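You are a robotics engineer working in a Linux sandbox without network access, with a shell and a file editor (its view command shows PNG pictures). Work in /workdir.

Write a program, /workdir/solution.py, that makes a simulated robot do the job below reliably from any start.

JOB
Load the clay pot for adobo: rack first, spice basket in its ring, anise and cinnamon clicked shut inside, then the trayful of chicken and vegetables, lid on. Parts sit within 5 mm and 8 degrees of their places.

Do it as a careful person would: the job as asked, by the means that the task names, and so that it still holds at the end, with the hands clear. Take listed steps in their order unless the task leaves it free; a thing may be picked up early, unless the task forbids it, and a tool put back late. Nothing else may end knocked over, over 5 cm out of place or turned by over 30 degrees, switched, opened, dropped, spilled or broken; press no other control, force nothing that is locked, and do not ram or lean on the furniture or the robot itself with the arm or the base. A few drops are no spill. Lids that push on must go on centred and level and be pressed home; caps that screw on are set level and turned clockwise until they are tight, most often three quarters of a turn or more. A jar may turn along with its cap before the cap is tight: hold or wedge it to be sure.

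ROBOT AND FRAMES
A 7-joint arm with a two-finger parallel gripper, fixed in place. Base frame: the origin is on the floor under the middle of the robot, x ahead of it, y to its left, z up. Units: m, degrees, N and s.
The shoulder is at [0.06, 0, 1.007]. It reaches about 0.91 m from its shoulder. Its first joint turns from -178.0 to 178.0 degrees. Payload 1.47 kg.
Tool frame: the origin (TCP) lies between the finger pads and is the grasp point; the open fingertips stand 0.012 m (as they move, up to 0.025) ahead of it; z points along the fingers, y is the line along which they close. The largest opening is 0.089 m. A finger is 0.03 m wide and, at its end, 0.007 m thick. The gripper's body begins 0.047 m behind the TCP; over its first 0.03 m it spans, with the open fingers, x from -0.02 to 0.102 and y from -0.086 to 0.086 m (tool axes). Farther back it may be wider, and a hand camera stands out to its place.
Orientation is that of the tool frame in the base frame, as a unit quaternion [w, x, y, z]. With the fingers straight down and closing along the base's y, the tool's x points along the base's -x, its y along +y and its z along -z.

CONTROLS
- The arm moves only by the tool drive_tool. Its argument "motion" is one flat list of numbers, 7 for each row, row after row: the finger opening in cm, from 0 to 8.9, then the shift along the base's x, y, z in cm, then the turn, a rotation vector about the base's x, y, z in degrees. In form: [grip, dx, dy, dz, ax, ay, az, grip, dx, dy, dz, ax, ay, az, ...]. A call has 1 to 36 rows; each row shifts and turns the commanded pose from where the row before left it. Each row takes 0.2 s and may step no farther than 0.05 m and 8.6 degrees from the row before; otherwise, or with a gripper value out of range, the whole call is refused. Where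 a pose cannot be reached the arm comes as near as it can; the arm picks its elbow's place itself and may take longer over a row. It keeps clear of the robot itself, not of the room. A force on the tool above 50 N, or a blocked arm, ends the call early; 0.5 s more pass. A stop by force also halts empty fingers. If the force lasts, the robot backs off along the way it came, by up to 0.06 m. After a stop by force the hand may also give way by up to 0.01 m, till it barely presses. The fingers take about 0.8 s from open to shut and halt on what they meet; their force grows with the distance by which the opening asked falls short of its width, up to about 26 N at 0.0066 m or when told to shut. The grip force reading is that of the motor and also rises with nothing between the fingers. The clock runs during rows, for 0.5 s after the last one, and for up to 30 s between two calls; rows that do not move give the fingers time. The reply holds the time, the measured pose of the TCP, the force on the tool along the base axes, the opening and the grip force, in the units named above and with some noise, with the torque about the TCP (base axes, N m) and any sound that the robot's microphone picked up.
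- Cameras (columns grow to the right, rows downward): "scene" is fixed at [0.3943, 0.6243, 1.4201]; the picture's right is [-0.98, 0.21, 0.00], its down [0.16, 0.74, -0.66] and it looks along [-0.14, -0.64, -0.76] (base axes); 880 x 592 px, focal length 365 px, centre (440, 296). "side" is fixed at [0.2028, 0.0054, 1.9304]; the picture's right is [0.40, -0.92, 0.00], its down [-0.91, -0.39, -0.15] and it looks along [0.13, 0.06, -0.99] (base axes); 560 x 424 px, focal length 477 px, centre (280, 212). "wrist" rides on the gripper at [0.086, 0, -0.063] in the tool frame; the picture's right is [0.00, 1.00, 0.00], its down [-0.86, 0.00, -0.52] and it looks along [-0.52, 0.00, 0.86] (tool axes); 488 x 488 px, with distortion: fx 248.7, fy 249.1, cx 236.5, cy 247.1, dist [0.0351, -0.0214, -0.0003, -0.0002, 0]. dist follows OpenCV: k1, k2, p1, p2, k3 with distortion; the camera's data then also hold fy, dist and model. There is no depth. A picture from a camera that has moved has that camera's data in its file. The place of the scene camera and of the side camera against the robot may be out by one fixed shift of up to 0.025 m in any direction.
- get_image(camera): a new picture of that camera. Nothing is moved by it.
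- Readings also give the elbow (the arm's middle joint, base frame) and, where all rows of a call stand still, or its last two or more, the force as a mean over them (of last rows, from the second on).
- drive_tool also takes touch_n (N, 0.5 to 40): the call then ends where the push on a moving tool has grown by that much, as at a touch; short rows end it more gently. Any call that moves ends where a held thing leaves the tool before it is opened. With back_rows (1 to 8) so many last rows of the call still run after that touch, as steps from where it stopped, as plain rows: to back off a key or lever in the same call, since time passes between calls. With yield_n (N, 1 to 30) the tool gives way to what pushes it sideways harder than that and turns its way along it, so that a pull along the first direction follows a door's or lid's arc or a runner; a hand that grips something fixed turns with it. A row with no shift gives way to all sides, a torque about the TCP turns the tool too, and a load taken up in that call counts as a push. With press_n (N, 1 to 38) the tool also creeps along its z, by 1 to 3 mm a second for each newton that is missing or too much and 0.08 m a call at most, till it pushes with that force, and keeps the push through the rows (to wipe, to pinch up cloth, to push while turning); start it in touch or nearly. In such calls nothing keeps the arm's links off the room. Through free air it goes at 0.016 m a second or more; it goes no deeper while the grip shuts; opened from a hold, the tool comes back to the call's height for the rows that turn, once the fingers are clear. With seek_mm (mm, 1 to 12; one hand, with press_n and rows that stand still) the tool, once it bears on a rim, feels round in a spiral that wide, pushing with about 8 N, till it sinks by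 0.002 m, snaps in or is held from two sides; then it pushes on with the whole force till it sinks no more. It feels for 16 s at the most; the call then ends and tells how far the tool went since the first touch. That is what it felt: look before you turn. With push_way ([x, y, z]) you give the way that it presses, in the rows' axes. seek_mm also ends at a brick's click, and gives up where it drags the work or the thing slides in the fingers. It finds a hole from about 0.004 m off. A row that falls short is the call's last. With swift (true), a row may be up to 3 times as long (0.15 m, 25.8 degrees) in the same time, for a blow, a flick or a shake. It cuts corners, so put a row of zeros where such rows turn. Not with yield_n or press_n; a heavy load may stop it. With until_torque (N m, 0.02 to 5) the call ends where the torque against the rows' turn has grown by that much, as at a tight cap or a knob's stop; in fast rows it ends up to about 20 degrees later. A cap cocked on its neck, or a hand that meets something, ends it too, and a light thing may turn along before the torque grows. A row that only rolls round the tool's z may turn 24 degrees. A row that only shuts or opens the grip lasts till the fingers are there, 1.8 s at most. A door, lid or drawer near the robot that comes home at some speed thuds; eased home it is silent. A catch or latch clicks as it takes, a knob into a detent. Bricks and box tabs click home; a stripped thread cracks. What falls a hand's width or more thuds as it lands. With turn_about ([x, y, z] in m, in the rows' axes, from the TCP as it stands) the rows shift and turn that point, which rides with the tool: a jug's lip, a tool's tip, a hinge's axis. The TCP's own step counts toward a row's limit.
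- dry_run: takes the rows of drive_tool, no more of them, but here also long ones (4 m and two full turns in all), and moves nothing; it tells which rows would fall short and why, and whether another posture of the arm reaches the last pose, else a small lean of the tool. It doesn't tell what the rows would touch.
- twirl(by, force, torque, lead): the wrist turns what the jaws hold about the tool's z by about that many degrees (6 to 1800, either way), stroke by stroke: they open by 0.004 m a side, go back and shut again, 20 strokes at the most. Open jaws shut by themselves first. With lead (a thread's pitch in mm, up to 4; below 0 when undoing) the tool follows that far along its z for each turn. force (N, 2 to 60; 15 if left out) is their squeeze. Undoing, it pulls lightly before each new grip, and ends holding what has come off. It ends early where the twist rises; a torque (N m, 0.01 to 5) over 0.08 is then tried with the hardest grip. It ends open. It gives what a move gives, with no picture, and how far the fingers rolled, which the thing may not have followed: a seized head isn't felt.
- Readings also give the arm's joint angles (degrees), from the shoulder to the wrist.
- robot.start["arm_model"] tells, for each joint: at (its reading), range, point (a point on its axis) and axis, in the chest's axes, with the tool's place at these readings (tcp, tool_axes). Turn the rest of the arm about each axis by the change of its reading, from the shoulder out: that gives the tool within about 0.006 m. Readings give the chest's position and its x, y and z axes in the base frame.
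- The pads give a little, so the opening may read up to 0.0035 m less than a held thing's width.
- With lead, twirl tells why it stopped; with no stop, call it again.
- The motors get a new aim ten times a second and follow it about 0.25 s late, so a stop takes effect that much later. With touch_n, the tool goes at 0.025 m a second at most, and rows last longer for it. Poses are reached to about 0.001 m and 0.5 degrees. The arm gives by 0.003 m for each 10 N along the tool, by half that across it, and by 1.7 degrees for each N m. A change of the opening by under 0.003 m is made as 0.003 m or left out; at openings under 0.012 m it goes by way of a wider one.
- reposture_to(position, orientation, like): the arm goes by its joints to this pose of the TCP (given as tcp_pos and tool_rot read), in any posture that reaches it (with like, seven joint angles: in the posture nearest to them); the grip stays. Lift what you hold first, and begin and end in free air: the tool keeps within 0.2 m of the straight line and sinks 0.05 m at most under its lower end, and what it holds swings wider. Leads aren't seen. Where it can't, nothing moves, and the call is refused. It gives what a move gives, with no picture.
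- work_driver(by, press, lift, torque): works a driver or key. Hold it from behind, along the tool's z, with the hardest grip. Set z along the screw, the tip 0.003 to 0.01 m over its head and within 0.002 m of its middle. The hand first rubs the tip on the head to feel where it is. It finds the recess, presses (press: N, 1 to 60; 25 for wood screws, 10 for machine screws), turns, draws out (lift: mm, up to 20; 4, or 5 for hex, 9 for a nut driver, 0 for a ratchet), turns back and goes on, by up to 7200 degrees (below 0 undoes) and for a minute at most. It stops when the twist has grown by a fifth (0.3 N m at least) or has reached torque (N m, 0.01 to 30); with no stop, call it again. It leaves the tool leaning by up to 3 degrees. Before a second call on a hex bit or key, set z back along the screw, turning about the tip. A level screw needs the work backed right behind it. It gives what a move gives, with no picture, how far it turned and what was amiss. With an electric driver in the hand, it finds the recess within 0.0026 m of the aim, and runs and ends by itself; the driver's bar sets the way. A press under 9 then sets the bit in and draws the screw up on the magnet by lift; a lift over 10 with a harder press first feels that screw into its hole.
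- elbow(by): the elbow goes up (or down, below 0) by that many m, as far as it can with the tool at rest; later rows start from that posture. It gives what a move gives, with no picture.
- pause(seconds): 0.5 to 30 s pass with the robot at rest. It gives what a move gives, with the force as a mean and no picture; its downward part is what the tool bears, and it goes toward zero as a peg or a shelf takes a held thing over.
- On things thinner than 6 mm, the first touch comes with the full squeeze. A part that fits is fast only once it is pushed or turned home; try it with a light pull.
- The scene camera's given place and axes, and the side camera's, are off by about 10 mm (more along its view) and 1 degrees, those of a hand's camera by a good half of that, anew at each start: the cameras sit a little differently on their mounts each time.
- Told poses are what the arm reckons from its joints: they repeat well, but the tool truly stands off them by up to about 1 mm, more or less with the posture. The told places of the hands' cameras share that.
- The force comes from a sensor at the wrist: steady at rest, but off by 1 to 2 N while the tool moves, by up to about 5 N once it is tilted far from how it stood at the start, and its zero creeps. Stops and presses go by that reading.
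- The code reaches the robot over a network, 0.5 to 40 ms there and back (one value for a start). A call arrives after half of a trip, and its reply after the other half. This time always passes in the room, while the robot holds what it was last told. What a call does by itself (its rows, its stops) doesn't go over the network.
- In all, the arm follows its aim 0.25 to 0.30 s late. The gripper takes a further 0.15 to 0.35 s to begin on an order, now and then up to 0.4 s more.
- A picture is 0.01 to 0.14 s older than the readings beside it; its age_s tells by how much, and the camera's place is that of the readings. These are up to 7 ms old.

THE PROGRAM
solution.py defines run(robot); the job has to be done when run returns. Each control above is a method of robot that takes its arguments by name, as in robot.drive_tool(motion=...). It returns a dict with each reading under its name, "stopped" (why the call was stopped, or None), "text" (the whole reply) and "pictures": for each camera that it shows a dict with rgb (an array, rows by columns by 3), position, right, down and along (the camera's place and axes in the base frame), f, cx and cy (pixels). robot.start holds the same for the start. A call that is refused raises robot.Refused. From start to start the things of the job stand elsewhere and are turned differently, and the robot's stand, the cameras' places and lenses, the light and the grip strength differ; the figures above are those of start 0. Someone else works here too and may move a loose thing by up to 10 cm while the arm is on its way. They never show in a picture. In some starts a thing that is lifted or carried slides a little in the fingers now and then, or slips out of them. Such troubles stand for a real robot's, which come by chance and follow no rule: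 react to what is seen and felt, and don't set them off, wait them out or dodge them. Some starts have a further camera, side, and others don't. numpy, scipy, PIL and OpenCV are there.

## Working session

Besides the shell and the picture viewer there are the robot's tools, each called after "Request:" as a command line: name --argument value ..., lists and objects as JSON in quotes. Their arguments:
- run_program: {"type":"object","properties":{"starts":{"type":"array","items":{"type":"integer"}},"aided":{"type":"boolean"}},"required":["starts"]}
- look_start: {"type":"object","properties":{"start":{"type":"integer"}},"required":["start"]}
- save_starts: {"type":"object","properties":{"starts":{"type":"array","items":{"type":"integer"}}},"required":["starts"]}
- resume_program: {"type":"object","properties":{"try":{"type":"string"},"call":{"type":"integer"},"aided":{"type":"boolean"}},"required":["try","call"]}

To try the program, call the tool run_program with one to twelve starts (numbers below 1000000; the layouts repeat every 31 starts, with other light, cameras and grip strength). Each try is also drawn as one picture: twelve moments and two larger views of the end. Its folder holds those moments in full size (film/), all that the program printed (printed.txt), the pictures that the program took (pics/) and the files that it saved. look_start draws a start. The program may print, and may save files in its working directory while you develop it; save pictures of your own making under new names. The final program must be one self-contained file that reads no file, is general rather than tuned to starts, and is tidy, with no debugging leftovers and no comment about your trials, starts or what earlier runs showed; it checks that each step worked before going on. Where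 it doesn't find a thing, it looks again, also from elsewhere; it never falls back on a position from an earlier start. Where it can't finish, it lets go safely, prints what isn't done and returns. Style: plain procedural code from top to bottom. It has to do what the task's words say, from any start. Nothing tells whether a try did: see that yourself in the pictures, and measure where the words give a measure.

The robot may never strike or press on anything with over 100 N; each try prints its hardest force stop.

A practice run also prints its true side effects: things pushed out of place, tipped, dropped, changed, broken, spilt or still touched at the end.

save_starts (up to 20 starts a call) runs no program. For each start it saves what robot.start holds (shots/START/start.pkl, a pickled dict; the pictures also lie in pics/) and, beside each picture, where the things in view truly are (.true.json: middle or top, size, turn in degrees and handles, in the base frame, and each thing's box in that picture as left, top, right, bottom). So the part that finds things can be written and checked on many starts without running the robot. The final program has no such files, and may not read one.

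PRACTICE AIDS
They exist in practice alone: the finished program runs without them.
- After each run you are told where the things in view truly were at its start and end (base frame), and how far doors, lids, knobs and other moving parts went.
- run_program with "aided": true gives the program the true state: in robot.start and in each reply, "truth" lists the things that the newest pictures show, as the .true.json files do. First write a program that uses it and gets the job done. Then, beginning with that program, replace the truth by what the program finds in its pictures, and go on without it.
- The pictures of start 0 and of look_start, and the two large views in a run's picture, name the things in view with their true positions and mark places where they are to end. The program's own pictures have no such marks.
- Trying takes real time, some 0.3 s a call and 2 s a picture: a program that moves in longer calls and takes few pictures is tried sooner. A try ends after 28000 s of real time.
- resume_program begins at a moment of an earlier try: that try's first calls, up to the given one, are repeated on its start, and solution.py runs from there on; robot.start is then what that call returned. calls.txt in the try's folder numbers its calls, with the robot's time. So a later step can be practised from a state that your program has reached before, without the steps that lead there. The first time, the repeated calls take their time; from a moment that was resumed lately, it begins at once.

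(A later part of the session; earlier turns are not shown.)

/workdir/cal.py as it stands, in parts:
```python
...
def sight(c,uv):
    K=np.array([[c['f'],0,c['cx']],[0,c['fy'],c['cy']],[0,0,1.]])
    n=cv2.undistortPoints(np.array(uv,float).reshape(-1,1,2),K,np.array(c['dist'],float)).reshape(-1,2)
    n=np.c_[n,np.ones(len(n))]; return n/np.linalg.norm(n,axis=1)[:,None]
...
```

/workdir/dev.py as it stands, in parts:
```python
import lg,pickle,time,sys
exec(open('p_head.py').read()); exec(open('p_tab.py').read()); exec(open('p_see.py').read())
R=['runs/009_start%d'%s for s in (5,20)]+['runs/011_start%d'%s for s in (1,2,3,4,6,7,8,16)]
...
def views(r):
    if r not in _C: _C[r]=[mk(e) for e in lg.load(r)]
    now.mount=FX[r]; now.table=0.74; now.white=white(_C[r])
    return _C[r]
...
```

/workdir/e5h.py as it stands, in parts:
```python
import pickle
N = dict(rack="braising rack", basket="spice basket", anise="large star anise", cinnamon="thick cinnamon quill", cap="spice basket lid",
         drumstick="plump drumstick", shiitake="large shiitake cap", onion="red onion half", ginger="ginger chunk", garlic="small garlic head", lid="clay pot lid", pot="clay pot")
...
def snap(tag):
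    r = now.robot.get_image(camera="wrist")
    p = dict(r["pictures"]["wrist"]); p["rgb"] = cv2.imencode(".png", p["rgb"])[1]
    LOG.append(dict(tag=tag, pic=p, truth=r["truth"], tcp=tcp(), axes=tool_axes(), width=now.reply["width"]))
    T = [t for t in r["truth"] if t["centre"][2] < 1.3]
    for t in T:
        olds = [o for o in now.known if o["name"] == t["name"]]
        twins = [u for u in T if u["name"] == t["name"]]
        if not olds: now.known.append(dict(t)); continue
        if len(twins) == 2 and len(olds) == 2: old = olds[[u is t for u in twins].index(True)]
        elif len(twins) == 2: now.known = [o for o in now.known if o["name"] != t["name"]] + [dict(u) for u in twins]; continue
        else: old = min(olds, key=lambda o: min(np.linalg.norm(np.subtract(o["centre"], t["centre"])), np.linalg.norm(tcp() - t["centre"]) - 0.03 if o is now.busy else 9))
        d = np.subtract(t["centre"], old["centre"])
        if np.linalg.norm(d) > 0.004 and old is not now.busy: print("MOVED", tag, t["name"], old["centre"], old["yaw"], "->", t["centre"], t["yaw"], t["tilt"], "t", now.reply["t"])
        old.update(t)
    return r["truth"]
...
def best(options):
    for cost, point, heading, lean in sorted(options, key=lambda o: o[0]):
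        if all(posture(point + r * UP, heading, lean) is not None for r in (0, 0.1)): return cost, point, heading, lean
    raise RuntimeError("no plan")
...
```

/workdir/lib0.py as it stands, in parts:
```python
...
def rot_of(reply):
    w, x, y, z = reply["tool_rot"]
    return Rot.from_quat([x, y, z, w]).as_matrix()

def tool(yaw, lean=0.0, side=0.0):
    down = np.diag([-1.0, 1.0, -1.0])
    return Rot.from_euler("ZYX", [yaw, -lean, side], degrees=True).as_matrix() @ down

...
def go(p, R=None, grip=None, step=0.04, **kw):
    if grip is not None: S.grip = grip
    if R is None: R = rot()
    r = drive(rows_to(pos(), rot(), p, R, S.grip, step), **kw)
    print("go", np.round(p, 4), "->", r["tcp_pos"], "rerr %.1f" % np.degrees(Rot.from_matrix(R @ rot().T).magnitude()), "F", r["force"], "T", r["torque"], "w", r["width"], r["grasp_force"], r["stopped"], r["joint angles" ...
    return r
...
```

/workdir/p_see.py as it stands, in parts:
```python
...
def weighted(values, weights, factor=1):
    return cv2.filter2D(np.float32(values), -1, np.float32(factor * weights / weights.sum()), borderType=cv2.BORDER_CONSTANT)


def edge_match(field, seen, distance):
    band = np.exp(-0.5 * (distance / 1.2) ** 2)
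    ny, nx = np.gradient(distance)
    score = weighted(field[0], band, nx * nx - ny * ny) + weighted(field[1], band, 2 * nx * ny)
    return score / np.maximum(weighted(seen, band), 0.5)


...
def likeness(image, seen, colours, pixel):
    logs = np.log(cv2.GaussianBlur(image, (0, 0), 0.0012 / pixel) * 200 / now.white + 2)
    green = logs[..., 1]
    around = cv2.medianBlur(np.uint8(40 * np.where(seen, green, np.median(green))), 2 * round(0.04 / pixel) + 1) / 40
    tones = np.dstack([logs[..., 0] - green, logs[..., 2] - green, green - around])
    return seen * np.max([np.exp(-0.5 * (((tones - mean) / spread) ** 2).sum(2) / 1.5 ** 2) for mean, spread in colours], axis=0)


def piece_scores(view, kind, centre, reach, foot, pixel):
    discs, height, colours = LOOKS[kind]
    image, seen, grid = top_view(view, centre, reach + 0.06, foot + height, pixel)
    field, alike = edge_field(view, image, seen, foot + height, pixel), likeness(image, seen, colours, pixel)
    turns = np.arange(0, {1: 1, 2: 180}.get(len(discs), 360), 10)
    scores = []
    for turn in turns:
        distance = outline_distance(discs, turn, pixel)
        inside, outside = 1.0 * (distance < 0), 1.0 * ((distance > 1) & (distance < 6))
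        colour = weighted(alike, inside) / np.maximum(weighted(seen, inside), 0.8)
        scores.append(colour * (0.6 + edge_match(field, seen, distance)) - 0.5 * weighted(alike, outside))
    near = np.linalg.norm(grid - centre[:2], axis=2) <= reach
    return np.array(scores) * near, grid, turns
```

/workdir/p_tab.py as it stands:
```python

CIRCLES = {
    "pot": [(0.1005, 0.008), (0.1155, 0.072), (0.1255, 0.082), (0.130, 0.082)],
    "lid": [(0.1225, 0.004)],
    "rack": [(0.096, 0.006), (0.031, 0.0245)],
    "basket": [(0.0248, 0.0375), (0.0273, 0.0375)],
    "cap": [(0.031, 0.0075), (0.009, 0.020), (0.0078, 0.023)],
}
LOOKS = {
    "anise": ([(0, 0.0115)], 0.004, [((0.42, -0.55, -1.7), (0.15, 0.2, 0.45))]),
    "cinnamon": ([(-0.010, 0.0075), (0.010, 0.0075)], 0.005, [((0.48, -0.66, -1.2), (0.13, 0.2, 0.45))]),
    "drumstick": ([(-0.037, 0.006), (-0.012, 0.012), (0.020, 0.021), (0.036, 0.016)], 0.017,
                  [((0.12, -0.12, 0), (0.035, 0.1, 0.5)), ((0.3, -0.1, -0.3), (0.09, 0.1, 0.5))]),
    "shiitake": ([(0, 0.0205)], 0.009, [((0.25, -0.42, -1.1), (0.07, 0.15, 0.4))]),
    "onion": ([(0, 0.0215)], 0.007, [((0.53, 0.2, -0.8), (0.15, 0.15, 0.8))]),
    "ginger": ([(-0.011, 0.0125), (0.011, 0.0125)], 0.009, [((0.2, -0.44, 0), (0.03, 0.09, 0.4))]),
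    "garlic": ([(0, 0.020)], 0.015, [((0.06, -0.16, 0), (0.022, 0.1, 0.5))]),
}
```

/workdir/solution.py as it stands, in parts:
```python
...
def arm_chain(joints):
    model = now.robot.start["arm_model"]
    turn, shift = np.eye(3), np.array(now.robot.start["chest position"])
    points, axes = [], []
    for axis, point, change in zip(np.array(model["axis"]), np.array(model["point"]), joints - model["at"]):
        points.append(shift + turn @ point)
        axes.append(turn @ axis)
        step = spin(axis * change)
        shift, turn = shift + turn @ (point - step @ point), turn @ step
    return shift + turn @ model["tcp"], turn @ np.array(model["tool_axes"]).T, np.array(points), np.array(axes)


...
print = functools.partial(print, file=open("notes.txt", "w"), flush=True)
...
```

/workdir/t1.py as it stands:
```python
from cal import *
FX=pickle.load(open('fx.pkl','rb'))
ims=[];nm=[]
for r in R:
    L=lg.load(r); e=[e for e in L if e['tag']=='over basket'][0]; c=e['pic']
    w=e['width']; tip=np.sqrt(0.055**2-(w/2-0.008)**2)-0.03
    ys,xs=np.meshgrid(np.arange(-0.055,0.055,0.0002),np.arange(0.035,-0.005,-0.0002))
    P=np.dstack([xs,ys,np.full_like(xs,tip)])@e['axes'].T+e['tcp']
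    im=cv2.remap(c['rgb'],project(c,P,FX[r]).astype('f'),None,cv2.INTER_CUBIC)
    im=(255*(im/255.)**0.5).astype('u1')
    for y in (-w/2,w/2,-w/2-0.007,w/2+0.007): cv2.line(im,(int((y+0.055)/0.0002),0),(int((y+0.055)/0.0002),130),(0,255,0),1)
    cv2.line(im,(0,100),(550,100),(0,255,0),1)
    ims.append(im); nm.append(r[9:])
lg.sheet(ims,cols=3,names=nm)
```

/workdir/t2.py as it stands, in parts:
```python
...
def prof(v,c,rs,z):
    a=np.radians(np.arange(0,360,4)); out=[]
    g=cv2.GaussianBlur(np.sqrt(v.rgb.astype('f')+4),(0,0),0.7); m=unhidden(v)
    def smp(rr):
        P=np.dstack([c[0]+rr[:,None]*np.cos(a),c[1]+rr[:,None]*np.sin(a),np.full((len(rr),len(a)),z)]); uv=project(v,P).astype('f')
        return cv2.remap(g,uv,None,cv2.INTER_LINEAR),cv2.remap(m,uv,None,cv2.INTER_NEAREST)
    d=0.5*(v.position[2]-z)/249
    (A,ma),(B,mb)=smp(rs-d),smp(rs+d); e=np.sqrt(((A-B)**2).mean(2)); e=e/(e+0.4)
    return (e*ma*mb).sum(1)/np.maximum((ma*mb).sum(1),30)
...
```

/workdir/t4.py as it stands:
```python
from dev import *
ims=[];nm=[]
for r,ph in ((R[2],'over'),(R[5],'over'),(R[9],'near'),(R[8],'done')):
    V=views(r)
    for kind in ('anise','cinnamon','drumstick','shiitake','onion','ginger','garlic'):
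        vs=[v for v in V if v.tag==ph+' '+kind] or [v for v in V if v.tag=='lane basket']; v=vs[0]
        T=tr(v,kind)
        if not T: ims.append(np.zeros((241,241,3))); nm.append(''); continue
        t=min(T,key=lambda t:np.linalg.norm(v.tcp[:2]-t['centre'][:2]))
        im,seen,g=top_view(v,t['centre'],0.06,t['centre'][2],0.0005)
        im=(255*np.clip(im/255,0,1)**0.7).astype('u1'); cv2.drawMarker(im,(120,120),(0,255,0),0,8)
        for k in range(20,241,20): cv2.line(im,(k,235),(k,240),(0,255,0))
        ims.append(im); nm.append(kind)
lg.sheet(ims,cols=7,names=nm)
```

```bash
cd /workdir; python3 - <<'EOF'
s=open('p_tab.py').read()
s=s[:s.index('LOOKS')]+'''LOOKS = {
    "anise": ([(0, 0.0115)], 0.002, [((0.33, -0.4, -1.8), (0.3, 0.37, 0.6))]),
    "cinnamon": ([(-0.009, 0.0075), (0.009, 0.0075)], 0.003, [((0.49, -0.63, -0.95), (0.15, 0.25, 0.65))]),
    "drumstick": ([(-0.037, 0.006), (-0.012, 0.012), (0.020, 0.021), (0.036, 0.016)], 0.018,
                  [((0.13, -0.1, 0.1), (0.05, 0.13, 0.6)), ((0.33, -0.1, -0.3), (0.13, 0.13, 0.7))]),
    "shiitake": ([(0, 0.0205)], 0.006, [((0.3, -0.52, -0.95), (0.15, 0.33, 0.7))]),
    "onion": ([(0, 0.0215)], 0.009, [((0.6, 0.2, -0.7), (0.25, 0.22, 1.0))]),
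    "ginger": ([(-0.011, 0.0125), (0.011, 0.0125)], 0.011, [((0.205, -0.46, 0), (0.042, 0.12, 0.7))]),
    "garlic": ([(0, 0.020)], 0.019, [((0.055, -0.14, 0.1), (0.038, 0.12, 1.0))]),
}
'''
open('p_tab.py','w').write(s)
s=open('p_see.py').read()
s=s.replace(".sum(2) / 1.5 ** 2)",".sum(2))").replace("colour * (0.6 + edge_match(field, seen, distance)) - 0.5 * weighted(alike, outside)","colour * (0.25 + edge_match(field, seen, distance)) * (1 - 0.7 * weighted(alike, outside))")
open('p_see.py','w').write(s)
EOF
timeout 550 python3 t6.py
```

```text
('anise', 'done')      9 err med 1.6 max 3.3  score min 0.19 med 0.25  false med 0.31 max 0.38  wrong 7 ['pot', 'start5', 43] ['start16', 43]
('anise', 'near')      15 err med 2.0 max 3.0  score min 0.32 med 0.43  false med 0.19 max 0.23  wrong 0 ['quill', 'start16', 34] ['start8', 36]
('anise', 'over')      15 err med 2.1 max 2.9  score min 0.31 med 0.44  false med 0.19 max 0.23  wrong 0 ['quill', 'start16', 33] ['start8', 35]
('cinnamon', 'done')   8 err med 1.5 max 2.4  score min 0.21 med 0.39  false med 0.11 max 0.17  wrong 0 ['quill', 'start3', 55] ['start16', 55]
('cinnamon', 'near')   9 err med 0.9 max 3.9  score min 0.44 med 0.57  false med 0.09 max 0.14  wrong 0 ['bg', 'start8', 48] ['start8', 48]
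('cinnamon', 'over')   9 err med 1.2 max 2.0  score min 0.53 med 0.58  false med 0.07 max 0.10  wrong 0 ['bg', 'start4', 45] ['start4', 45]
('drumstick', 'done')  16 err med 1.7 max 6.1  score min 0.43 med 0.48  false med 0.37 max 0.40  wrong 0 ['bg', 'start1', 91] ['start8', 93]
('drumstick', 'far')   10 err med 1.2 max 3.3  score min 0.42 med 0.52  false med 0.13 max 0.20  wrong 0 ['bg', 'start8', 22] ['start8', 22]
('drumstick', 'near')  16 err med 1.2 max 2.3  score min 0.46 med 0.50  false med 0.17 max 0.30  wrong 0 ['bg', 'start16', 82] ['start2', 82]
('drumstick', 'over')  16 err med 1.2 max 3.0  score min 0.53 med 0.60  false med 0.18 max 0.33  wrong 0 ['bg', 'start16', 81] ['start8', 71]
('garlic', 'done')     8 err med 0.9 max 2.7  score min 0.34 med 0.37  false med 0.09 max 0.17  wrong 0 ['bg', 'start16', 151] ['start2', 151]
('garlic', 'far')      10 err med 1.1 max 3.1  score min 0.61 med 0.64  false med 0.12 max 0.16  wrong 0 ['drumstick', 'start8', 22] ['start1', 20]
('garlic', 'near')     8 err med 1.8 max 2.8  score min 0.34 med 0.39  false med 0.09 max 0.11  wrong 0 ['head', 'start16', 142] ['start5', 142]
('garlic', 'over')     8 err med 1.3 max 2.8  score min 0.40 med 0.50  false med 0.08 max 0.10  wrong 0 ['head', 'start16', 141] ['start5', 141]
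('ginger', 'done')     8 err med 0.7 max 5.6  score min 0.39 med 0.46  false med 0.22 max 0.30  wrong 0 ['bg', 'start20', 139] ['start20', 139]
('ginger', 'far')      10 err med 2.0 max 5.1  score min 0.37 med 0.45  false med 0.27 max 0.42  wrong 1 ['bg', 'start5', 20] ['start7', 20]
('ginger', 'near')     8 err med 1.3 max 3.6  score min 0.45 med 0.52  false med 0.36 max 0.44  wrong 0 ['bg', 'start2', 130] ['start8', 139]
('ginger', 'over')     8 err med 1.8 max 3.8  score min 0.43 med 0.52  false med 0.28 max 0.39  wrong 0 ['bg', 'start5', 129] ['start8', 138]
('onion', 'done')      8 err med 2.2 max 2.8  score min 0.44 med 0.51  false med 0.08 max 0.13  wrong 0 ['bg', 'start16', 127] ['start7', 127]
('onion', 'far')       4 err med 2.0 max 2.8  score min 0.70 med 0.71  false med 0.08 max 0.09  wrong 0 ['half', 'start7', 20] ['start7', 20]
('onion', 'near')      8 err med 1.1 max 2.3  score min 0.52 med 0.56  false med 0.07 max 0.08  wrong 0 ['half', 'start7', 118] ['start3', 118]
('onion', 'over')      8 err med 1.8 max 2.2  score min 0.62 med 0.65  false med 0.07 max 0.08  wrong 0 ['half', 'start1', 117] ['start2', 117]
('shiitake', 'done')   16 err med 1.2 max 3.7  score min 0.28 med 0.32  false med 0.10 max 0.14  wrong 0 ['bg', 'start5', 115] ['start8', 105]
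('shiitake', 'far')    9 err med 0.9 max 2.4  score min 0.48 med 0.54  false med 0.22 max 0.24  wrong 0 ['tray', 'start7', 20] ['start8', 22]
('shiitake', 'near')   17 err med 1.1 max 2.2  score min 0.46 med 0.50  false med 0.17 max 0.27  wrong 0 ['head', 'start16', 94] ['start5', 106]
('shiitake', 'over')   17 err med 1.0 max 2.5  score min 0.50 med 0.57  false med 0.13 max 0.21  wrong 0 ['head', 'start16', 93] ['start8', 114]
```

```bash
mkdir -p /workdir/old; cd /workdir; mv e1.py e2.py e3.py e5.py e5h.py t1.py t2.py t3.py t4.py lib0.py old/ 2>/dev/null; cat > main.py <<'EOF'
"""Load the clay pot for adobo, guided by the wrist camera and the wrist's force sensor.

Lengths are in m, angles in degrees. Levels are heights above the table. The hand's attitude is a
heading (the side on which its camera stands) and a lean of the fingers toward that side.
"""

from itertools import combinations
from types import SimpleNamespace as Record

import cv2
import numpy as np
from scipy.optimize import least_squares
from scipy.spatial.transform import Rotation

SHOULDER = np.array([0.06, 0.0])
UP = np.array([0.0, 0.0, 1.0])
WIDE_OPEN = 0.089
TABLE = 0.74
TRAY_FLOOR, POT_FLOOR, RACK_TOP, CARRY_LEVEL, TRAVEL_LEVEL = 0.004, 0.008, 0.015, 0.103, 0.18
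CARD_HALF_WIDTH, CARD_HEIGHT, CARD_SLOPE, WALL_BEHIND_CARD = 0.21, 0.266, 0.558, 0.196

# Round parts are known by their circles: (radius, height above the foot).
CIRCLES = {
    "pot": [(0.1005, 0.008), (0.1155, 0.072), (0.1255, 0.082), (0.130, 0.082)],
    "rack": [(0.096, 0.006), (0.031, 0.0245)],
    "rack edge": [(0.096, 0.006)],
    "basket": [(0.0248, 0.0375), (0.0273, 0.0375)],
    "basket lid": [(0.031, 0.0075), (0.009, 0.020), (0.0078, 0.023)],
    "pot lid": [(0.1225, 0.004)],
}

# Other things are known by outline and colour. An outline is a row of discs (place on the long axis,
# radius), a straight breadth on either side of that axis, and its height above the foot.
OUTLINES = {
    "anise": ([(0, 0.0115)], 0, 0.002),
    "cinnamon": ([(-0.009, 0.0075), (0.009, 0.0075)], 0, 0.003),
    "drumstick": ([(-0.037, 0.006), (-0.012, 0.012), (0.008, 0.0195), (0.022, 0.021), (0.036, 0.016)], 0, 0.018),
    "shiitake": ([(0, 0.0205)], 0, 0.006),
    "onion": ([(0, 0.0215)], 0, 0.009),
    "ginger": ([(-0.011, 0.0125), (0.011, 0.0125)], 0, 0.011),
    "garlic": ([(0, 0.020)], 0, 0.019),
    "spice tray": ([(-0.104, 0.015), (0.104, 0.015)], 0.059, 0.012),
    "food tray": ([(-0.129, 0.015), (0.129, 0.015)], 0.094, 0.012),
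}

# Mean and spread of log(red / green), log(blue / green) and log brightness against the surroundings.
COLOURS = {
    "anise": [((0.33, -0.4, -1.8), (0.3, 0.37, 0.6))],
    "cinnamon": [((0.49, -0.63, -0.95), (0.15, 0.25, 0.65))],
    "drumstick": [((0.13, -0.1, 0.1), (0.05, 0.13, 0.6)), ((0.33, -0.1, -0.3), (0.13, 0.13, 0.7))],
    "shiitake": [((0.3, -0.52, -0.95), (0.15, 0.33, 0.7))],
    "onion": [((0.6, 0.2, -0.7), (0.25, 0.22, 1.0))],
    "ginger": [((0.205, -0.46, 0), (0.042, 0.12, 0.7))],
    "garlic": [((0.055, -0.14, 0.1), (0.038, 0.12, 1.0))],
    "spice tray": [((-0.01, -0.01, 0), (0.04, 0.06, 1.0))],
    "food tray": [((0.08, -0.65, 0), (0.05, 0.25, 1.0))],
}

# The score from which a match counts.
SURE = {"pot": 0.45, "rack": 0.5, "rack edge": 0.45, "basket": 0.62, "basket lid": 0.55, "pot lid": 0.55,
        "anise": 0.25, "cinnamon": 0.25, "drumstick": 0.36, "shiitake": 0.3, "onion": 0.25, "ginger": 0.33,
        "garlic": 0.22, "spice tray": 0.3, "food tray": 0.3}

# Width between the pads, opening on the way down, how far under the width to close,
# height of the fingertips above the foot, depth of pad in use, and the grasp's place on the long axis.
GRASPS = {
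    "rack": (0.064, 0.089, 0.012, 0.010, 0.016, 0),
    "basket": (0.056, 0.074, 0.012, 0.022, 0.016, 0),
    "basket lid": (0.018, 0.040, 0.018, 0.0125, 0.010, 0),
    "pot lid": (0.035, 0.070, 0.035, 0.034, 0.018, 0),
    "anise": (0.026, 0.038, 0.003, 0.001, 0.008, 0),
    "cinnamon": (0.014, 0.032, 0.004, 0.001, 0.009, 0),
    "drumstick": (0.021, 0.045, 0.007, 0.004, 0.020, -0.03),
    "shiitake": (0.041, 0.060, 0.003, 0.002, 0.015, 0),
    "onion": (0.047, 0.064, 0.004, 0.002, 0.015, 0),
    "ginger": (0.026, 0.046, 0.004, 0.002, 0.015, 0),
    "garlic": (0.041, 0.060, 0.004, 0.008, 0.020, 0),
}

# Height, then the level of the foot in the pot: for a last look, when let go, and at rest.
LEVELS = {
    "rack": (0.026, 0.030, POT_FLOOR, POT_FLOOR),
    "basket": (0.038, 0.041, RACK_TOP, RACK_TOP),
    "basket lid": (0.023, 0.060, 0.047, 0.046),
    "pot lid": (0.053, 0.090, 0.073, 0.073),
    "anise": (0.009, 0.065, 0.055, 0.019),
    "cinnamon": (0.010, 0.062, 0.047, 0.028),
    "drumstick": (0.038, 0.040, 0.016, RACK_TOP),
    "shiitake": (0.021, 0.040, 0.016, RACK_TOP),
    "onion": (0.025, 0.040, 0.016, RACK_TOP),
    "ginger": (0.019, 0.040, 0.016, RACK_TOP),
    "garlic": (0.039, 0.040, 0.016, RACK_TOP),
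}

# The recipe card's steps: what, where in the pot (to the right, to the back) and pointing which way.
STEPS = [
    ("rack", (0, 0), None),
    ("basket", (0, 0), None),
    ("anise", (0, 0), None),
    ("cinnamon", (0, 0), None),
    ("basket lid", (0, 0), None),
    ("drumstick", (-0.010, 0.061), 180),
    ("drumstick", (-0.010, -0.061), 0),
    ("shiitake", (0.057, 0.042), None),
    ("shiitake", (0.060, -0.041), None),
    ("onion", (-0.068, -0.019), None),
    ("ginger", (-0.068, 0.022), None),
    ("garlic", (0.071, 0), None),
    ("pot lid", (0, 0), None),
]
SPICES = ("anise", "cinnamon")
TRAY_LOADS = {"spice tray": ("basket lid", "basket", "cinnamon", "anise"),
              "food tray": ("drumstick", "onion", "shiitake", "garlic", "ginger")}

# All that the robot knows at the moment.
now = Record()


class Stuck(Exception):
    """The job cannot go on."""


# ---------------------------------------------------------------- geometry

def spin(degrees):
    return cv2.Rodrigues(np.radians(np.asarray(degrees, float)))[0]


def unit(degrees):
    return np.array([np.cos(np.radians(degrees)), np.sin(np.radians(degrees))])


def angle(vector):
    return np.degrees(np.arctan2(vector[1], vector[0]))


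def wrap(degrees):
    return (degrees + 180) % 360 - 180


def apart(points, point):
    return np.linalg.norm(points[..., :2] - point[:2], axis=-1)


def bearing(point):
    return angle(point[:2] - SHOULDER)


def at_level(point, level):
    return np.r_[point[:2], TABLE + level]


def outline_distance(points, discs, breadth, turn):
    """Distance from an outline about the origin, below zero inside it."""
    places, radii = np.array(discs).T
    along, across = points @ unit(turn), np.maximum(np.abs(points @ unit(turn + 90)) - breadth, 0)
    return np.hypot(along - np.clip(along, places[0], places[-1]), across) - np.interp(along, places, radii)


def discs_of(kind):
    return OUTLINES[kind][0] if kind in OUTLINES else [(0, max(CIRCLES[kind])[0])]


def distance_from(points, thing):
    breadth = OUTLINES[thing.kind][1] if thing.kind in OUTLINES else 0
    return outline_distance(points[..., :2] - thing.at, discs_of(thing.kind), breadth, thing.turn)


def first(kind):
    return next(thing for thing in now.things if thing.kind == kind)


def level_under(kind, point):
    """The level on which a thing of this kind would stand at this point."""
    if kind not in LEVELS:
        return 0
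    off_centre = apart(point, now.pot)
    if off_centre < {"pot lid": 0.05, "basket lid": 0.015}.get(kind, 0.022):
        return LEVELS[kind][3]
    if off_centre < 0.12:
        return RACK_TOP if first("rack").done else POT_FLOOR
    return TRAY_FLOOR if any(distance_from(point, tray) < 0 for tray in now.trays) else 0


# ---------------------------------------------------------------- the arm and the room round it

def hand_axes(heading, lean):
    return spin([0, 0, heading]) @ spin([0, -lean, 0]) @ np.diag([1.0, -1.0, -1.0])


def tcp():
    return np.array(now.reply["tcp_pos"])


def tool_axes():
    w, x, y, z = now.reply["tool_rot"]
    return Rotation.from_quat([x, y, z, w]).as_matrix()


def attitude():
    axes = tool_axes()
    heading = angle(axes[:, 1]) + 90
    return heading, np.degrees(np.arctan2(axes[:2, 2] @ unit(heading), -axes[2, 2]))


def arm_chain(joints):
    """The tool's place and axes, and each joint's point and axis, at these joint angles."""
    model = now.robot.start["arm_model"]
    turn, shift = np.eye(3), np.array(now.robot.start["chest position"])
    points, axes = [], []
    for axis, point, change in zip(np.array(model["axis"]), np.array(model["point"]), joints - model["at"]):
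        points.append(shift + turn @ point)
        axes.append(turn @ axis)
        step = spin(axis * change)
        shift, turn = shift + turn @ (point - step @ point), turn @ step
    return shift + turn @ model["tcp"], turn @ np.array(model["tool_axes"]).T, np.array(points), np.array(axes)


def posture(point, heading, lean):
    """Joint angles for a pose with the elbow up and clear of all limits, or None."""
    wanted = hand_axes(heading, lean)
    joints = np.array([bearing(point), 20, 0, 80, 0, 70, wrap(bearing(point) - heading)], float)
    free = [0, 1, 3, 4, 5, 6]
    for _ in range(25):
        at, turn, points, axes = arm_chain(joints)
        miss = np.r_[point - at, 0.2 * Rotation.from_matrix(wanted @ turn.T).as_rotvec()]
        if np.linalg.norm(miss) < 3e-4:
            inside = (joints > [-170, -60, -1, 31, -110, 12, -165]) & (joints < [170, 100, 1, 166, 110, 150, 165])
            return joints if inside.all() else None
        slope = np.vstack([np.cross(axes, at - points).T, 0.2 * axes.T])[:, free]
        step = np.degrees(slope.T @ np.linalg.solve(slope @ slope.T + 1e-5 * np.eye(6), miss))
        joints[free] += step * min(1, 20 / np.abs(step).max())
    return None


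def finger_tip(width):
    """How far the fingertips stand ahead of the TCP."""
    return np.sqrt(0.055 ** 2 - (width / 2 - 0.008) ** 2) - 0.030


def hand_balls(width):
    """Balls (x, y, z, radius) in the tool frame that cover the hand, its camera and the wrist."""
    tip, half = finger_tip(width), width / 2
    knuckle = np.array([0.046 + 0.4 * width, -0.044 - 3.2 * width ** 2])
    root = np.array([half + 0.010, tip - 0.053])
    balls = [(0.092, 0, -0.084, 0.021), (-0.046, 0, -0.094, 0.013), (-0.046, 0, -0.110, 0.013)]
    balls += [(0, 0, z, 0.042) for z in np.arange(-0.29, -0.14, 0.035)]
    for side in (-1, 1):
        balls += [(x, side * (half + 0.0035), tip - 0.0035, 0.0035) for x in (-0.012, 0, 0.012)]
        balls += [(x, side * (half + 0.007), tip - back, 0.007)
                  for x in (-0.008, 0.008) for back in (0.017, 0.029, 0.041)]
        balls += [(0, side * y, z, 0.008) for y, z in np.linspace(root, knuckle, 4)]
        balls += [(0, side * 0.028, -0.071, 0.024), (0, side * 0.02, -0.115, 0.033)]
    return np.array(balls)


def room_gaps(points):
    """Distances from the leaning recipe card and the wall behind it."""
    ahead = (points[..., :2] - now.card) @ unit(now.facing)
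    along = (points[..., :2] - now.card) @ unit(now.facing + 90)
    level = points[..., 2] - TABLE
    face = (CARD_SLOPE * level - ahead) / np.hypot(1, CARD_SLOPE)
    card = np.max([np.abs(along) - CARD_HALF_WIDTH, face, -ahead, level - CARD_HEIGHT], axis=0)
    return np.minimum(card, WALL_BEHIND_CARD - ahead)


def pot_gaps(points):
    """Distances from the pot's wall and rim."""
    section = np.c_[apart(points, now.pot), points[:, 2] - TABLE]
    gaps = []
    for start, end, thickness in (((0.105, 0.008), (0.121, 0.067), 0.005), ((0.128, 0.068), (0.128, 0.080), 0.003)):
        run = np.subtract(end, start)
        share = np.clip((section - start) @ run / (run @ run), 0, 1)
        gaps.append(np.linalg.norm(section - start - share[:, None] * run, axis=1) - thickness)
    return np.min(gaps, axis=0)


def thing_gaps(points, target):
    """Distances from the trays' rims and from all things but the target."""
    level = points[:, 2] - TABLE
    gaps = [np.ones(len(points))]
    gaps += [np.maximum(np.abs(distance_from(points, tray) + 0.004) - 0.005, level - 0.014) for tray in now.trays]
    for thing in now.things:
        if thing is not target and thing.at is not None and not (thing.kind == "rack" and thing.done):
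            gaps.append(np.maximum(distance_from(points, thing), level - thing.level - LEVELS[thing.kind][0]))
    return np.min(gaps, axis=0)


def crowding(point, heading, lean, width, target, rises=(0, 0.015, 0.04, 0.09)):
    """A cost that is zero where the hand has room at a pose and above it."""
    balls = hand_balls(width)
    centres = point + balls[:, :3] @ hand_axes(heading, lean).T
    points, radii = np.vstack([centres + rise * UP for rise in rises]), np.tile(balls[:, 3], len(rises))
    limits = ((room_gaps(points), 0.015, 3000), (pot_gaps(points), 0.005, 5000),
              (thing_gaps(points, target), 0.006, 2000))
    return sum(weight * max(0, margin - (gaps - radii).min()) for gaps, margin, weight in limits)


def cheapest(options):
    """Of the poses (cost, point, heading, lean), the cheapest that the arm reaches and can rise from."""
    for cost, point, heading, lean in sorted(options, key=lambda option: option[0]):
        if cost < 150 and all(posture(point + rise * UP, heading, lean) is not None for rise in (0, 0.1)):
            return point, heading, lean
    raise Stuck("there is no room for the hand")


# ---------------------------------------------------------------- motion

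def send(rows, **options):
    """Run rows of shift and turn with the present opening; true if none was stopped."""
    for start in range(0, len(rows), 36):
        motion = [float(value) for row in rows[start:start + 36] for value in (100 * now.opening, *row)]
        now.reply = now.robot.drive_tool(motion=motion, **options)
        now.heard += str(now.reply.get("heard"))
        if now.reply["stopped"]:
            return False
    return True


def still(count):
    return [np.zeros(6)] * count


def waypoints(point, heading, lean, step):
    """Poses on the straight way to a pose; the hand turns the way round that spares its last joint."""
    start, (heading0, lean0) = tcp(), attitude()
    heading0 = bearing(start) + wrap(heading0 - bearing(start))
    heading = bearing(point) + wrap(heading - bearing(point))
    count = int(max(np.linalg.norm(point - start) / step, np.hypot(heading - heading0, lean - lean0) / 7)) + 1
    poses = np.linspace([*start, heading0, lean0], [*point, heading, lean], count + 1)[1:]
    return [(pose[:3], pose[3], pose[4]) for pose in poses]


def move(point, heading=None, lean=None, step=0.03, **options):
    if heading is None:
        heading, lean = now.heading, now.lean
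    now.heading, now.lean = heading, lean
    rows, before, axes = [], tcp(), tool_axes()
    for place, *turned in waypoints(point, heading, lean, step):
        turn = Rotation.from_matrix(hand_axes(*turned) @ axes.T).as_rotvec(degrees=True)
        rows.append([*(100 * (place - before)), *turn])
        before, axes = place, hand_axes(*turned)
    return send(rows + still(2), **options)


def rise_to(level):
    return tcp()[2] > TABLE + level - 0.005 or move(at_level(tcp(), level))


def grip(opening):
    """Set the opening and wait till the fingers stand."""
    now.opening = float(np.clip(opening, 0, WIDE_OPEN))
    send(still(6))
    for _ in range(3):
        width = now.reply["width"]
        if abs(width - now.opening) < 0.001 or (send(still(2)) and abs(now.reply["width"] - width) < 0.0006):
            break
    return now.reply["width"]


def holding():
    return now.reply["width"] > now.opening + 0.0008


def swing(point, heading, lean):
    """Go by the joints, into a fresh posture, to a pose in free air or to the nearest that suits the arm."""
    for pull in (0, 0.02, -0.02, 0.04, -0.04, 0.07, -0.07, 0.1, -0.1, 0.15):
        place = point - pull * np.r_[unit(bearing(point)), 0]
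        joints = posture(place, heading, lean)
        if joints is not None:
            x, y, z, w = Rotation.from_matrix(hand_axes(heading, lean)).as_quat().tolist()
            try:
                now.reply = now.robot.reposture_to(position=place.tolist(), orientation=[w, x, y, z],
                                                   like=joints.tolist())
            except now.robot.Refused:
                continue
            return move(place, heading, lean)
    return move(point, heading, lean)


def in_lane(point):
    """The nearest point that lies well in front of the card."""
    ahead = (point[:2] - now.card) @ unit(now.facing)
    return point - max(0, ahead + 0.10) * np.r_[unit(now.facing), 0]


def travel(point, heading, lean, opening):
    """Bring the empty hand to a pose: straight if that is short and free, else along the lane."""
    rise_to(0.12)
    direct = apart(tcp(), point) < 0.15 and abs(wrap(heading - now.heading)) < 60 and all(
        crowding(*pose, max(opening, now.opening), None, rises=(0,)) < 25
        for pose in waypoints(point, heading, lean, 0.03))
    if not direct:
        rise_to(TRAVEL_LEVEL - 0.02)
        move(in_lane(at_level(tcp(), max(TRAVEL_LEVEL, tcp()[2] - TABLE))))
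        if abs(wrap(bearing(point) - bearing(tcp()))) > 65:
            swing(at_level(SHOULDER + 0.36 * unit(now.facing), 0.22), now.facing, 0)
        swing(in_lane(at_level(point, max(TRAVEL_LEVEL, point[2] - TABLE))), heading, lean)
    if abs(opening - now.opening) > 0.003:
        grip(opening)
    if not move(point, heading, lean):
        raise Stuck("the hand met something on its way")


# ---------------------------------------------------------------- the wrist camera

def look():
    picture = now.robot.get_image(camera="wrist")["pictures"]["wrist"]
    lens = np.array([[picture["f"], 0, picture["cx"]], [0, picture["fy"], picture["cy"]], [0, 0, 1.0]])
    return Record(rgb=picture["rgb"], lens=lens, dist=np.array(picture["dist"], float),
                  position=np.array(picture["position"]),
                  axes=np.array([picture["right"], picture["down"], picture["along"]]).T,
                  tcp=tcp(), tool=tool_axes(), width=now.reply["width"])


def camera_pose(view, mount):
    """The camera's true place and axes, given how it sits on its mount: a shift and a turn."""
    return view.position + view.axes @ mount[:3], view.axes @ spin(mount[3:])


def project(view, points, mount):
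    position, axes = camera_pose(view, mount)
    seen = (points - position) @ axes
    flat = seen[..., :2] / np.maximum(seen[..., 2:], 1e-3)
    square = np.minimum((flat ** 2).sum(-1, keepdims=True), 2.5)
    return flat * (1 + view.dist[0] * square + view.dist[1] * square ** 2) * np.diag(view.lens)[:2] + view.lens[:2, 2]


def unhidden(view):
    """A mask of the pixels that the hand does not cover."""
    mask = np.ones(view.rgb.shape[:2], np.uint8)
    mask[-24:] = 0
    half, tip = view.width / 2, finger_tip(view.width)
    sections = [(0.016, half - 0.001, half + 0.009, tip + 0.001), (0.016, half - 0.001, half + 0.014, tip - 0.012),
                (0.016, half - 0.002, half + 0.018, tip - 0.045), (0.018, 0.004, 0.06 + 0.8 * half, -0.055)]
    for side in (-1, 1):
        for pair in zip(sections, sections[1:]):
            corners = np.array([(way * x, side * y, z) for x, *ys, z in pair for y in ys for way in (-1, 1)])
            pixels = project(view, view.tcp + corners @ view.tool.T, now.mount)
            cv2.fillConvexPoly(mask, cv2.convexHull(pixels.round().astype(np.int32)), 0)
    return mask


def sample(view, points):
    """The picture's colours at a sheet of points, and which of them are in sight."""
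    pixels = project(view, points, now.mount).astype(np.float32)
    image = cv2.remap(np.float32(view.rgb), pixels, None, cv2.INTER_CUBIC, borderMode=cv2.BORDER_REPLICATE)
    return np.maximum(image, 0), cv2.remap(unhidden(view), pixels, None, cv2.INTER_NEAREST) > 0


def matched_sight_lines(views):
    """For each two views, the lines of sight (camera axes) to the features that both show."""
    sift = cv2.SIFT_create(contrastThreshold=0.015)
    features = []
    for view in views:
        keys, codes = sift.detectAndCompute(cv2.cvtColor(view.rgb, cv2.COLOR_RGB2GRAY), unhidden(view))
        if len(keys) > 1:
            # The detector reports places a quarter of a pixel too far right and down.
            pixels = np.array([[key.pt] for key in keys]) - 0.25
            lines = np.c_[cv2.undistortPoints(pixels, view.lens, view.dist)[:, 0], np.ones(len(keys))]
            features.append((view, lines / np.linalg.norm(lines, axis=1, keepdims=True), codes))
    pairs = []
    for (view_a, lines_a, codes_a), (view_b, lines_b, codes_b) in combinations(features, 2):
        hits = [best for best, runner_up in cv2.BFMatcher().knnMatch(codes_a, codes_b, k=2)
                if best.distance < 0.75 * runner_up.distance]
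        pairs.append((view_a, lines_a[[hit.queryIdx for hit in hits]], view_b, lines_b[[hit.trainIdx for hit in hits]]))
    return pairs


def crossings(pairs, mount):
    """Where matched lines of sight come nearest, and by how many pixels they miss each other."""
    points, misses = [], []
    for view_a, lines_a, view_b, lines_b in pairs:
        (place_a, axes_a), (place_b, axes_b) = camera_pose(view_a, mount), camera_pose(view_b, mount)
        a, b, base = lines_a @ axes_a.T, lines_b @ axes_b.T, place_b - place_a
        normal = np.cross(a, b)
        spread = np.sqrt((np.cross(base, a) ** 2 + np.cross(base, b) ** 2).sum(1)) + 1e-9
        misses.append(view_a.lens[0, 0] * (normal @ base) / spread)
        depth = (np.cross(base, b) * normal).sum(1) / ((normal ** 2).sum(1) + 1e-9)
        points.append(place_a + depth[:, None] * a)
    return np.vstack(points), np.concatenate(misses)


def fingertip_pixels(views, guesses):
    """Where the fingertips' front edges show: the fingers alone stay dark through all the views."""
    brightest = np.max([cv2.GaussianBlur(view.rgb.mean(2), (0, 0), 0.6) for view in views], axis=0)
    pixels = []
    for u, v in guesses.round().astype(int):
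        patch = brightest[v - 16:v + 14, u - 18:u + 18]
        low, high = np.percentile(patch, 5), np.median(patch[:4])
        dark = np.clip((high - patch) / max(high - low, 1), 0, 1)
        row = np.argmax((dark > 0.6).sum(1) >= 7)
        if not 2 <= row < len(patch) - 2:
            return guesses
        columns = np.flatnonzero(dark[row] + dark[row + 1] > 1.1)
        pixels.append((u - 18 + columns.mean(), v - 14.5 + row - dark[row - 2:row + 2, columns].mean(1).sum()))
    return np.array(pixels)


def calibrate(views):
    """Find how the camera sits on its mount; give the points that several views agree on."""
    pairs, mount, play = matched_sight_lines(views), np.zeros(6), np.array([0.006] * 3 + [0.8] * 3)
    for scale in (4, 1.5, 0.5):
        mount = least_squares(lambda m: np.r_[crossings(pairs, m)[1], 0.3 * m / play], mount,
                              loss="cauchy", f_scale=scale, x_scale=play).x
    good, view = np.abs(crossings(pairs, mount)[1]) < 1.5, views[0]
    tips = np.array([(0.015, side * (view.width / 2 + 0.004), finger_tip(view.width)) for side in (-1, 1)])
    tips = view.tcp + tips @ view.tool.T
    pixels = fingertip_pixels(views, project(view, tips, mount))
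    now.mount = least_squares(lambda m: np.r_[crossings(pairs, m)[1][good], 0.3 * m / play,
                                              3 * (project(view, tips, m) - pixels).ravel()], mount, x_scale=play).x
    return crossings(pairs, now.mount)[0][good]


# ---------------------------------------------------------------- finding things in a picture

def square_grid(half, pixel):
    steps = np.arange(-round(half / pixel), round(half / pixel) + 1) * pixel
    return np.dstack(np.meshgrid(steps, steps))


def top_view(view, grid, level, pixel):
    """The picture laid flat on a level: colours, what is in sight, and the run of its edges."""
    image, seen = sample(view, np.dstack([grid, np.full(grid.shape[:2], TABLE + level)]))
    grain = max(1, (view.position[2] - TABLE - level) / view.lens[0, 0] / pixel)
    smooth = cv2.GaussianBlur(np.sqrt(image + 4), (0, 0), 0.8 * grain)
    dx, dy = (cv2.Sobel(smooth, cv2.CV_32F, *order) * grain / 8 for order in ((1, 0), (0, 1)))
    xx, yy, xy = (dx * dx).mean(2), (dy * dy).mean(2), (dx * dy).mean(2)
    weight = seen / (xx + yy + 0.08 ** 2)
    return image, seen, ((xx - yy) * weight, 2 * xy * weight)


def mean_under(values, weights, factor=1):
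    kernel = np.float32(factor * weights / weights.sum())
    return cv2.filter2D(np.float32(values), -1, kernel, borderType=cv2.BORDER_CONSTANT)


def edge_match(edges, seen, distance):
    """For each place, how well the edges follow an outline that is given by its distances in pixels."""
    band = np.exp(-0.5 * (distance / 1.2) ** 2)
    ny, nx = np.gradient(distance)
    score = mean_under(edges[0], band, nx * nx - ny * ny) + mean_under(edges[1], band, 2 * nx * ny)
    return score / np.maximum(mean_under(seen, band), 0.5)


def colour_match(image, seen, kind, pixel):
    logs = np.log(cv2.GaussianBlur(image, (0, 0), 1.2) * 200 / now.white + 2)
    green = logs[..., 1]
    around = cv2.medianBlur(np.uint8(40 * np.where(seen, green, np.median(green))), 2 * round(0.04 / pixel) + 1) / 40
    tones = np.dstack([logs[..., 0] - green, logs[..., 2] - green, green - around])
    return seen * np.max([np.exp(-0.5 * (((tones - mean) / spread) ** 2).sum(2)) for mean, spread in COLOURS[kind]], 0)


def circle_scores(view, kind, grid, stencil, level, pixel):
    scores = []
    for radius, height in CIRCLES[kind]:
        _, seen, edges = top_view(view, grid, level + height, pixel)
        scores.append(np.maximum(edge_match(edges, seen, (np.linalg.norm(stencil, axis=2) - radius) / pixel), 0.02))
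    return [np.prod(scores, axis=0) ** (1 / len(scores))]


def outline_scores(view, kind, grid, stencil, level, pixel, turns):
    discs, breadth, height = OUTLINES[kind]
    image, seen, edges = top_view(view, grid, level + height, pixel)
    colour = colour_match(image, seen, kind, pixel)
    scores = []
    for turn in turns:
        distance = outline_distance(stencil, discs, breadth, turn) / pixel
        inside, outside = distance < 0, (distance > 1) & (distance < 6)
        filled = mean_under(colour, inside) / np.maximum(mean_under(seen, inside), 0.8)
        scores.append(filled * (0.25 + edge_match(edges, seen, distance)) * (1 - 0.7 * mean_under(colour, outside)))
    return scores


def extent(kind):
    breadth = OUTLINES[kind][1] if kind in OUTLINES else 0
    return max(np.hypot(place, breadth) + radius for place, radius in discs_of(kind))


def match(view, kind, centre, reach, level, pixel, turns=(0,), others=()):
    """The best match for a kind within reach of a point and away from the other things."""
    stencil = square_grid(extent(kind) + 7 * pixel, pixel)
    grid = centre[:2] + square_grid(reach + max(extent(kind) + 7 * pixel, 0.05), pixel)
    if kind in CIRCLES:
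        scores = np.array(circle_scores(view, kind, grid, stencil, level, pixel))
    else:
        scores = np.array(outline_scores(view, kind, grid, stencil, level, pixel, turns))
    scores *= apart(grid, centre) <= reach
    for other in others:
        scores *= distance_from(grid, other) > 0.004
    layer, row, column = np.unravel_index(scores.argmax(), scores.shape)
    near = np.s_[max(row - 3, 0):row + 4, max(column - 3, 0):column + 4]
    weight = np.maximum(scores[layer][near] - 0.9 * scores.max(), 1e-9)
    return Record(kind=kind, at=np.tensordot(weight, grid[near], 2) / weight.sum(), turn=turns[layer],
                  level=level, score=scores.max())


def find(view, kind, centre, reach, others=()):
    """Search coarsely for a standing thing, then measure it on the level that it stands on."""
    pixel, count = 0.001 if extent(kind) < 0.06 else 0.002, len(discs_of(kind))
    turns = np.arange(0, {1: 1, 2: 180}.get(count, 360), 10)
    coarse = pixel if reach < 0.2 else 2 * pixel
    rough = match(view, kind, centre, reach, level_under(kind, centre), coarse, turns, others)
    turns = rough.turn + np.arange(-8, 9) if count > 1 else (0,)
    return match(view, kind, rough.at, 10 * pixel, level_under(kind, rough.at),
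                 pixel / 2 if kind in CIRCLES else pixel, turns, others)


def best_of(matches):
    return max(matches, key=lambda found: found.score)


def is_sure(found):
    return found.score >= SURE[found.kind]


def update(thing, view, centre, reaches):
    """Look for a thing in ever wider circles round a point and note where it is; true if it was seen."""
    others = [other for other in now.things if other is not thing and other.at is not None
              and not (other.done and other.kind in CIRCLES) and not {thing.kind, other.kind} <= set(SPICES)]
    for reach in reaches:
        found = find(view, thing.kind, centre, reach, others)
        if is_sure(found) and room_gaps(at_level(found.at, 0)) > 0:
            thing.at, thing.turn, thing.level = found.at, found.turn, found.level
            return True
    return False


# ---------------------------------------------------------------- surveying the table

def find_card(views, points):
    """Fit the leaning card to the matched points; its paper gives the white of this light."""
    level = points[:, 2] - TABLE
    points = points[(level > 0.01) & (level < CARD_HEIGHT) & (apart(points, now.pot) < 0.45)]
    fits = []
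    for facing in np.arange(0, 360, 0.5):
        feet = points[:, :2] @ unit(facing) - CARD_SLOPE * (points[:, 2] - TABLE)
        support = np.exp(-0.5 * ((feet - feet[:, None]) / 0.003) ** 2).sum(0)
        fits += [(support.max(), facing, feet[support.argmax()])] if len(feet) else []
    support, now.facing, foot = max(fits, default=(0, 0, 0))
    if support < 15:
        return False
    ahead, left = unit(now.facing), unit(now.facing + 90)
    middle = now.pot + (foot - now.pot @ ahead) * ahead
    along, level = np.meshgrid(np.arange(-0.35, 0.351, 0.002), np.arange(0.01, 0.2, 0.004))
    face = np.dstack([middle + along[..., None] * left + CARD_SLOPE * level[..., None] * ahead, TABLE + level])
    samples = [sample(view, face) for view in views]
    steps = sum((np.clip(np.log(image[:, 4:, 2] + 5) - np.log(image[:, :-4, 2] + 5), -0.3, 0.3)
                 * seen[:, 4:] * seen[:, :-4]).sum(0) for image, seen in samples)
    span = round(2 * CARD_HALF_WIDTH / 0.002)
    shift = along[0, 2 + np.argmax(steps[:-span] - steps[span:])] + CARD_HALF_WIDTH
    now.card = middle + shift * left
    paper = np.vstack([image[seen & (np.abs(along - shift) < 0.2)] for image, seen in samples])
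    now.white = np.median(paper[paper.sum(1) > np.percentile(paper.sum(1), 60)], axis=0)
    return True


def find_anywhere(views, kind):
    return best_of(find(view, kind, view.position[:2], 0.5) for view in views)


def survey():
    """Look over the table from above, calibrate the camera round the pot, and find the large things."""
    high, low = [], []
    for bearings, turns in (((55, 15, -25), (0, -100, 100, 150, 40)), ((-45, -5, 35, 75), (-50, 70, -140, 20, -20))):
        for heading in bearings:
            swing(at_level(SHOULDER + 0.46 * unit(heading), 0.39), heading, 31)
            high.append(look())
        pot = find_anywhere(high, "pot")
        if not is_sure(pot):
            continue
        now.pot = pot.at
        for turn, lean, back, level in zip(turns, (15, 10, 10, 0, 30), (0.04, 0.03, 0.03, 0.01, 0),
                                           (0.22, 0.19, 0.19, 0.19, 0.24)):
            heading = bearing(now.pot) + turn
            swing(at_level(now.pot - back * unit(heading), level), heading, lean)
            low.append(look())
        if find_card(high, calibrate(high + low)):
            break
    else:
        raise Stuck("the pot and its card were not found")
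    check_pot(low[-1])
    now.trays = [tray for tray in (find_anywhere(high, kind) for kind in TRAY_LOADS) if is_sure(tray)]
    for thing in (first("rack"), first("pot lid")):
        found = find_anywhere(high, thing.kind)
        if is_sure(found):
            thing.at = found.at


def check_pot(view):
    """Measure the pot again; what lies in it goes with it if it has been shifted."""
    pot = find(view, "pot", now.pot, 0.12)
    if is_sure(pot):
        for thing in now.things:
            if thing.done and apart(pot.at, now.pot) > 0.005:
                thing.at = thing.at + pot.at - now.pot
        now.pot = pot.at
    return is_sure(pot)


def look_at(point, distance, turn=0):
    """Take a picture of a point, from as near straight above as the arm and the room allow."""
    options = []
    for heading in bearing(point) + np.arange(-140, 141, 20):
        for lean in range(0, 56, 6):
            axes = hand_axes(heading, lean)
            place = at_level(point, 0.01) - axes @ [0.086 - 0.34 * distance, 0, 0.94 * distance - 0.063]
            cost = abs(lean - 18) + 0.2 * abs(wrap(heading - bearing(point) - turn))
            options.append((cost + 10 * crowding(place, heading, lean, WIDE_OPEN, None, rises=(0,)), place, heading, lean))
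    travel(*cheapest(options), WIDE_OPEN)
    return look()


def take_stock(tray):
    """Note where each thing on a tray lies."""
    view = look_at(tray.at, 0.3)
    again = find(view, tray.kind, tray.at, 0.12)
    if is_sure(again):
        tray.at, tray.turn = again.at, again.turn
    for kind in TRAY_LOADS[tray.kind]:
        for thing in now.things:
            if thing.kind == kind and not thing.done:
                update(thing, view, tray.at, (0.11, 0.16) if kind == "ginger" else (0.16,))


def seek(thing):
    """Look for a thing where it was last, from two sides, and then all over the table."""
    last = now.pot if thing.at is None else thing.at
    spots = [now.card + ahead * unit(now.facing) + along * unit(now.facing + 90)
             for ahead in (-0.16, 0.04) for along in (-0.5, -0.3, 0.3, 0.5)] + [now.pot]
    spots.sort(key=lambda spot: apart(spot, last))
    for spot, turn in [(last, 0), (last, 70)] + [(spot, 0) for spot in spots]:
        view = look_at(spot, 0.24 + extent(thing.kind), turn)
        if update(thing, view, spot, (0.06, 0.19)):
            return
    raise Stuck(f"the {thing.kind} was not found")


# ---------------------------------------------------------------- picking up

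def pad_offset(heading, lean, width, bite):
    """From the TCP to the middle of the pads' lowest part, at the height of the lower fingertip corner."""
    x, back = np.meshgrid(np.linspace(-0.015, 0.015, 13), np.linspace(0, 0.03, 13))
    pad = np.c_[x.ravel(), np.zeros(x.size), finger_tip(width) - back.ravel()] @ hand_axes(heading, lean).T
    low = pad[:, 2].min()
    return np.r_[pad[pad[:, 2] < low + bite, :2].mean(0), low]


def grasp_point(thing, heading, lean):
    width, _, _, tip, bite, place = GRASPS[thing.kind]
    return at_level(thing.at + place * unit(thing.turn), thing.level + tip) - pad_offset(heading, lean, width, bite)


def plan_grasp(thing, failed):
    """The pose in which to close on a thing; headings that have failed are shunned."""
    if len(discs_of(thing.kind)) > 1:
        headings = [(thing.turn + way + skew, 0.04 * skew ** 2) for way in (0, 180) for skew in range(-24, 25, 8)]
    else:
        headings = [(bearing(thing.at) + turn, 0) for turn in range(-150, 151, 10)]
    options = []
    for heading, cost in headings:
        cost += 0.02 * abs(wrap(heading - bearing(thing.at)))
        cost += sum(max(0, 30 - abs(wrap(2 * (heading - bad)) / 2)) for bad in failed)
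        for lean in range(0, 52, 3):
            point = grasp_point(thing, heading, lean)
            wrist = point - 0.247 * hand_axes(heading, lean)[:, 2]
            if apart(wrist, SHOULDER) < 0.73:
                options.append((cost + lean + crowding(point, heading, lean, GRASPS[thing.kind][1], thing),
                                point, heading, lean))
    return cheapest(options)


def approach(thing, failed):
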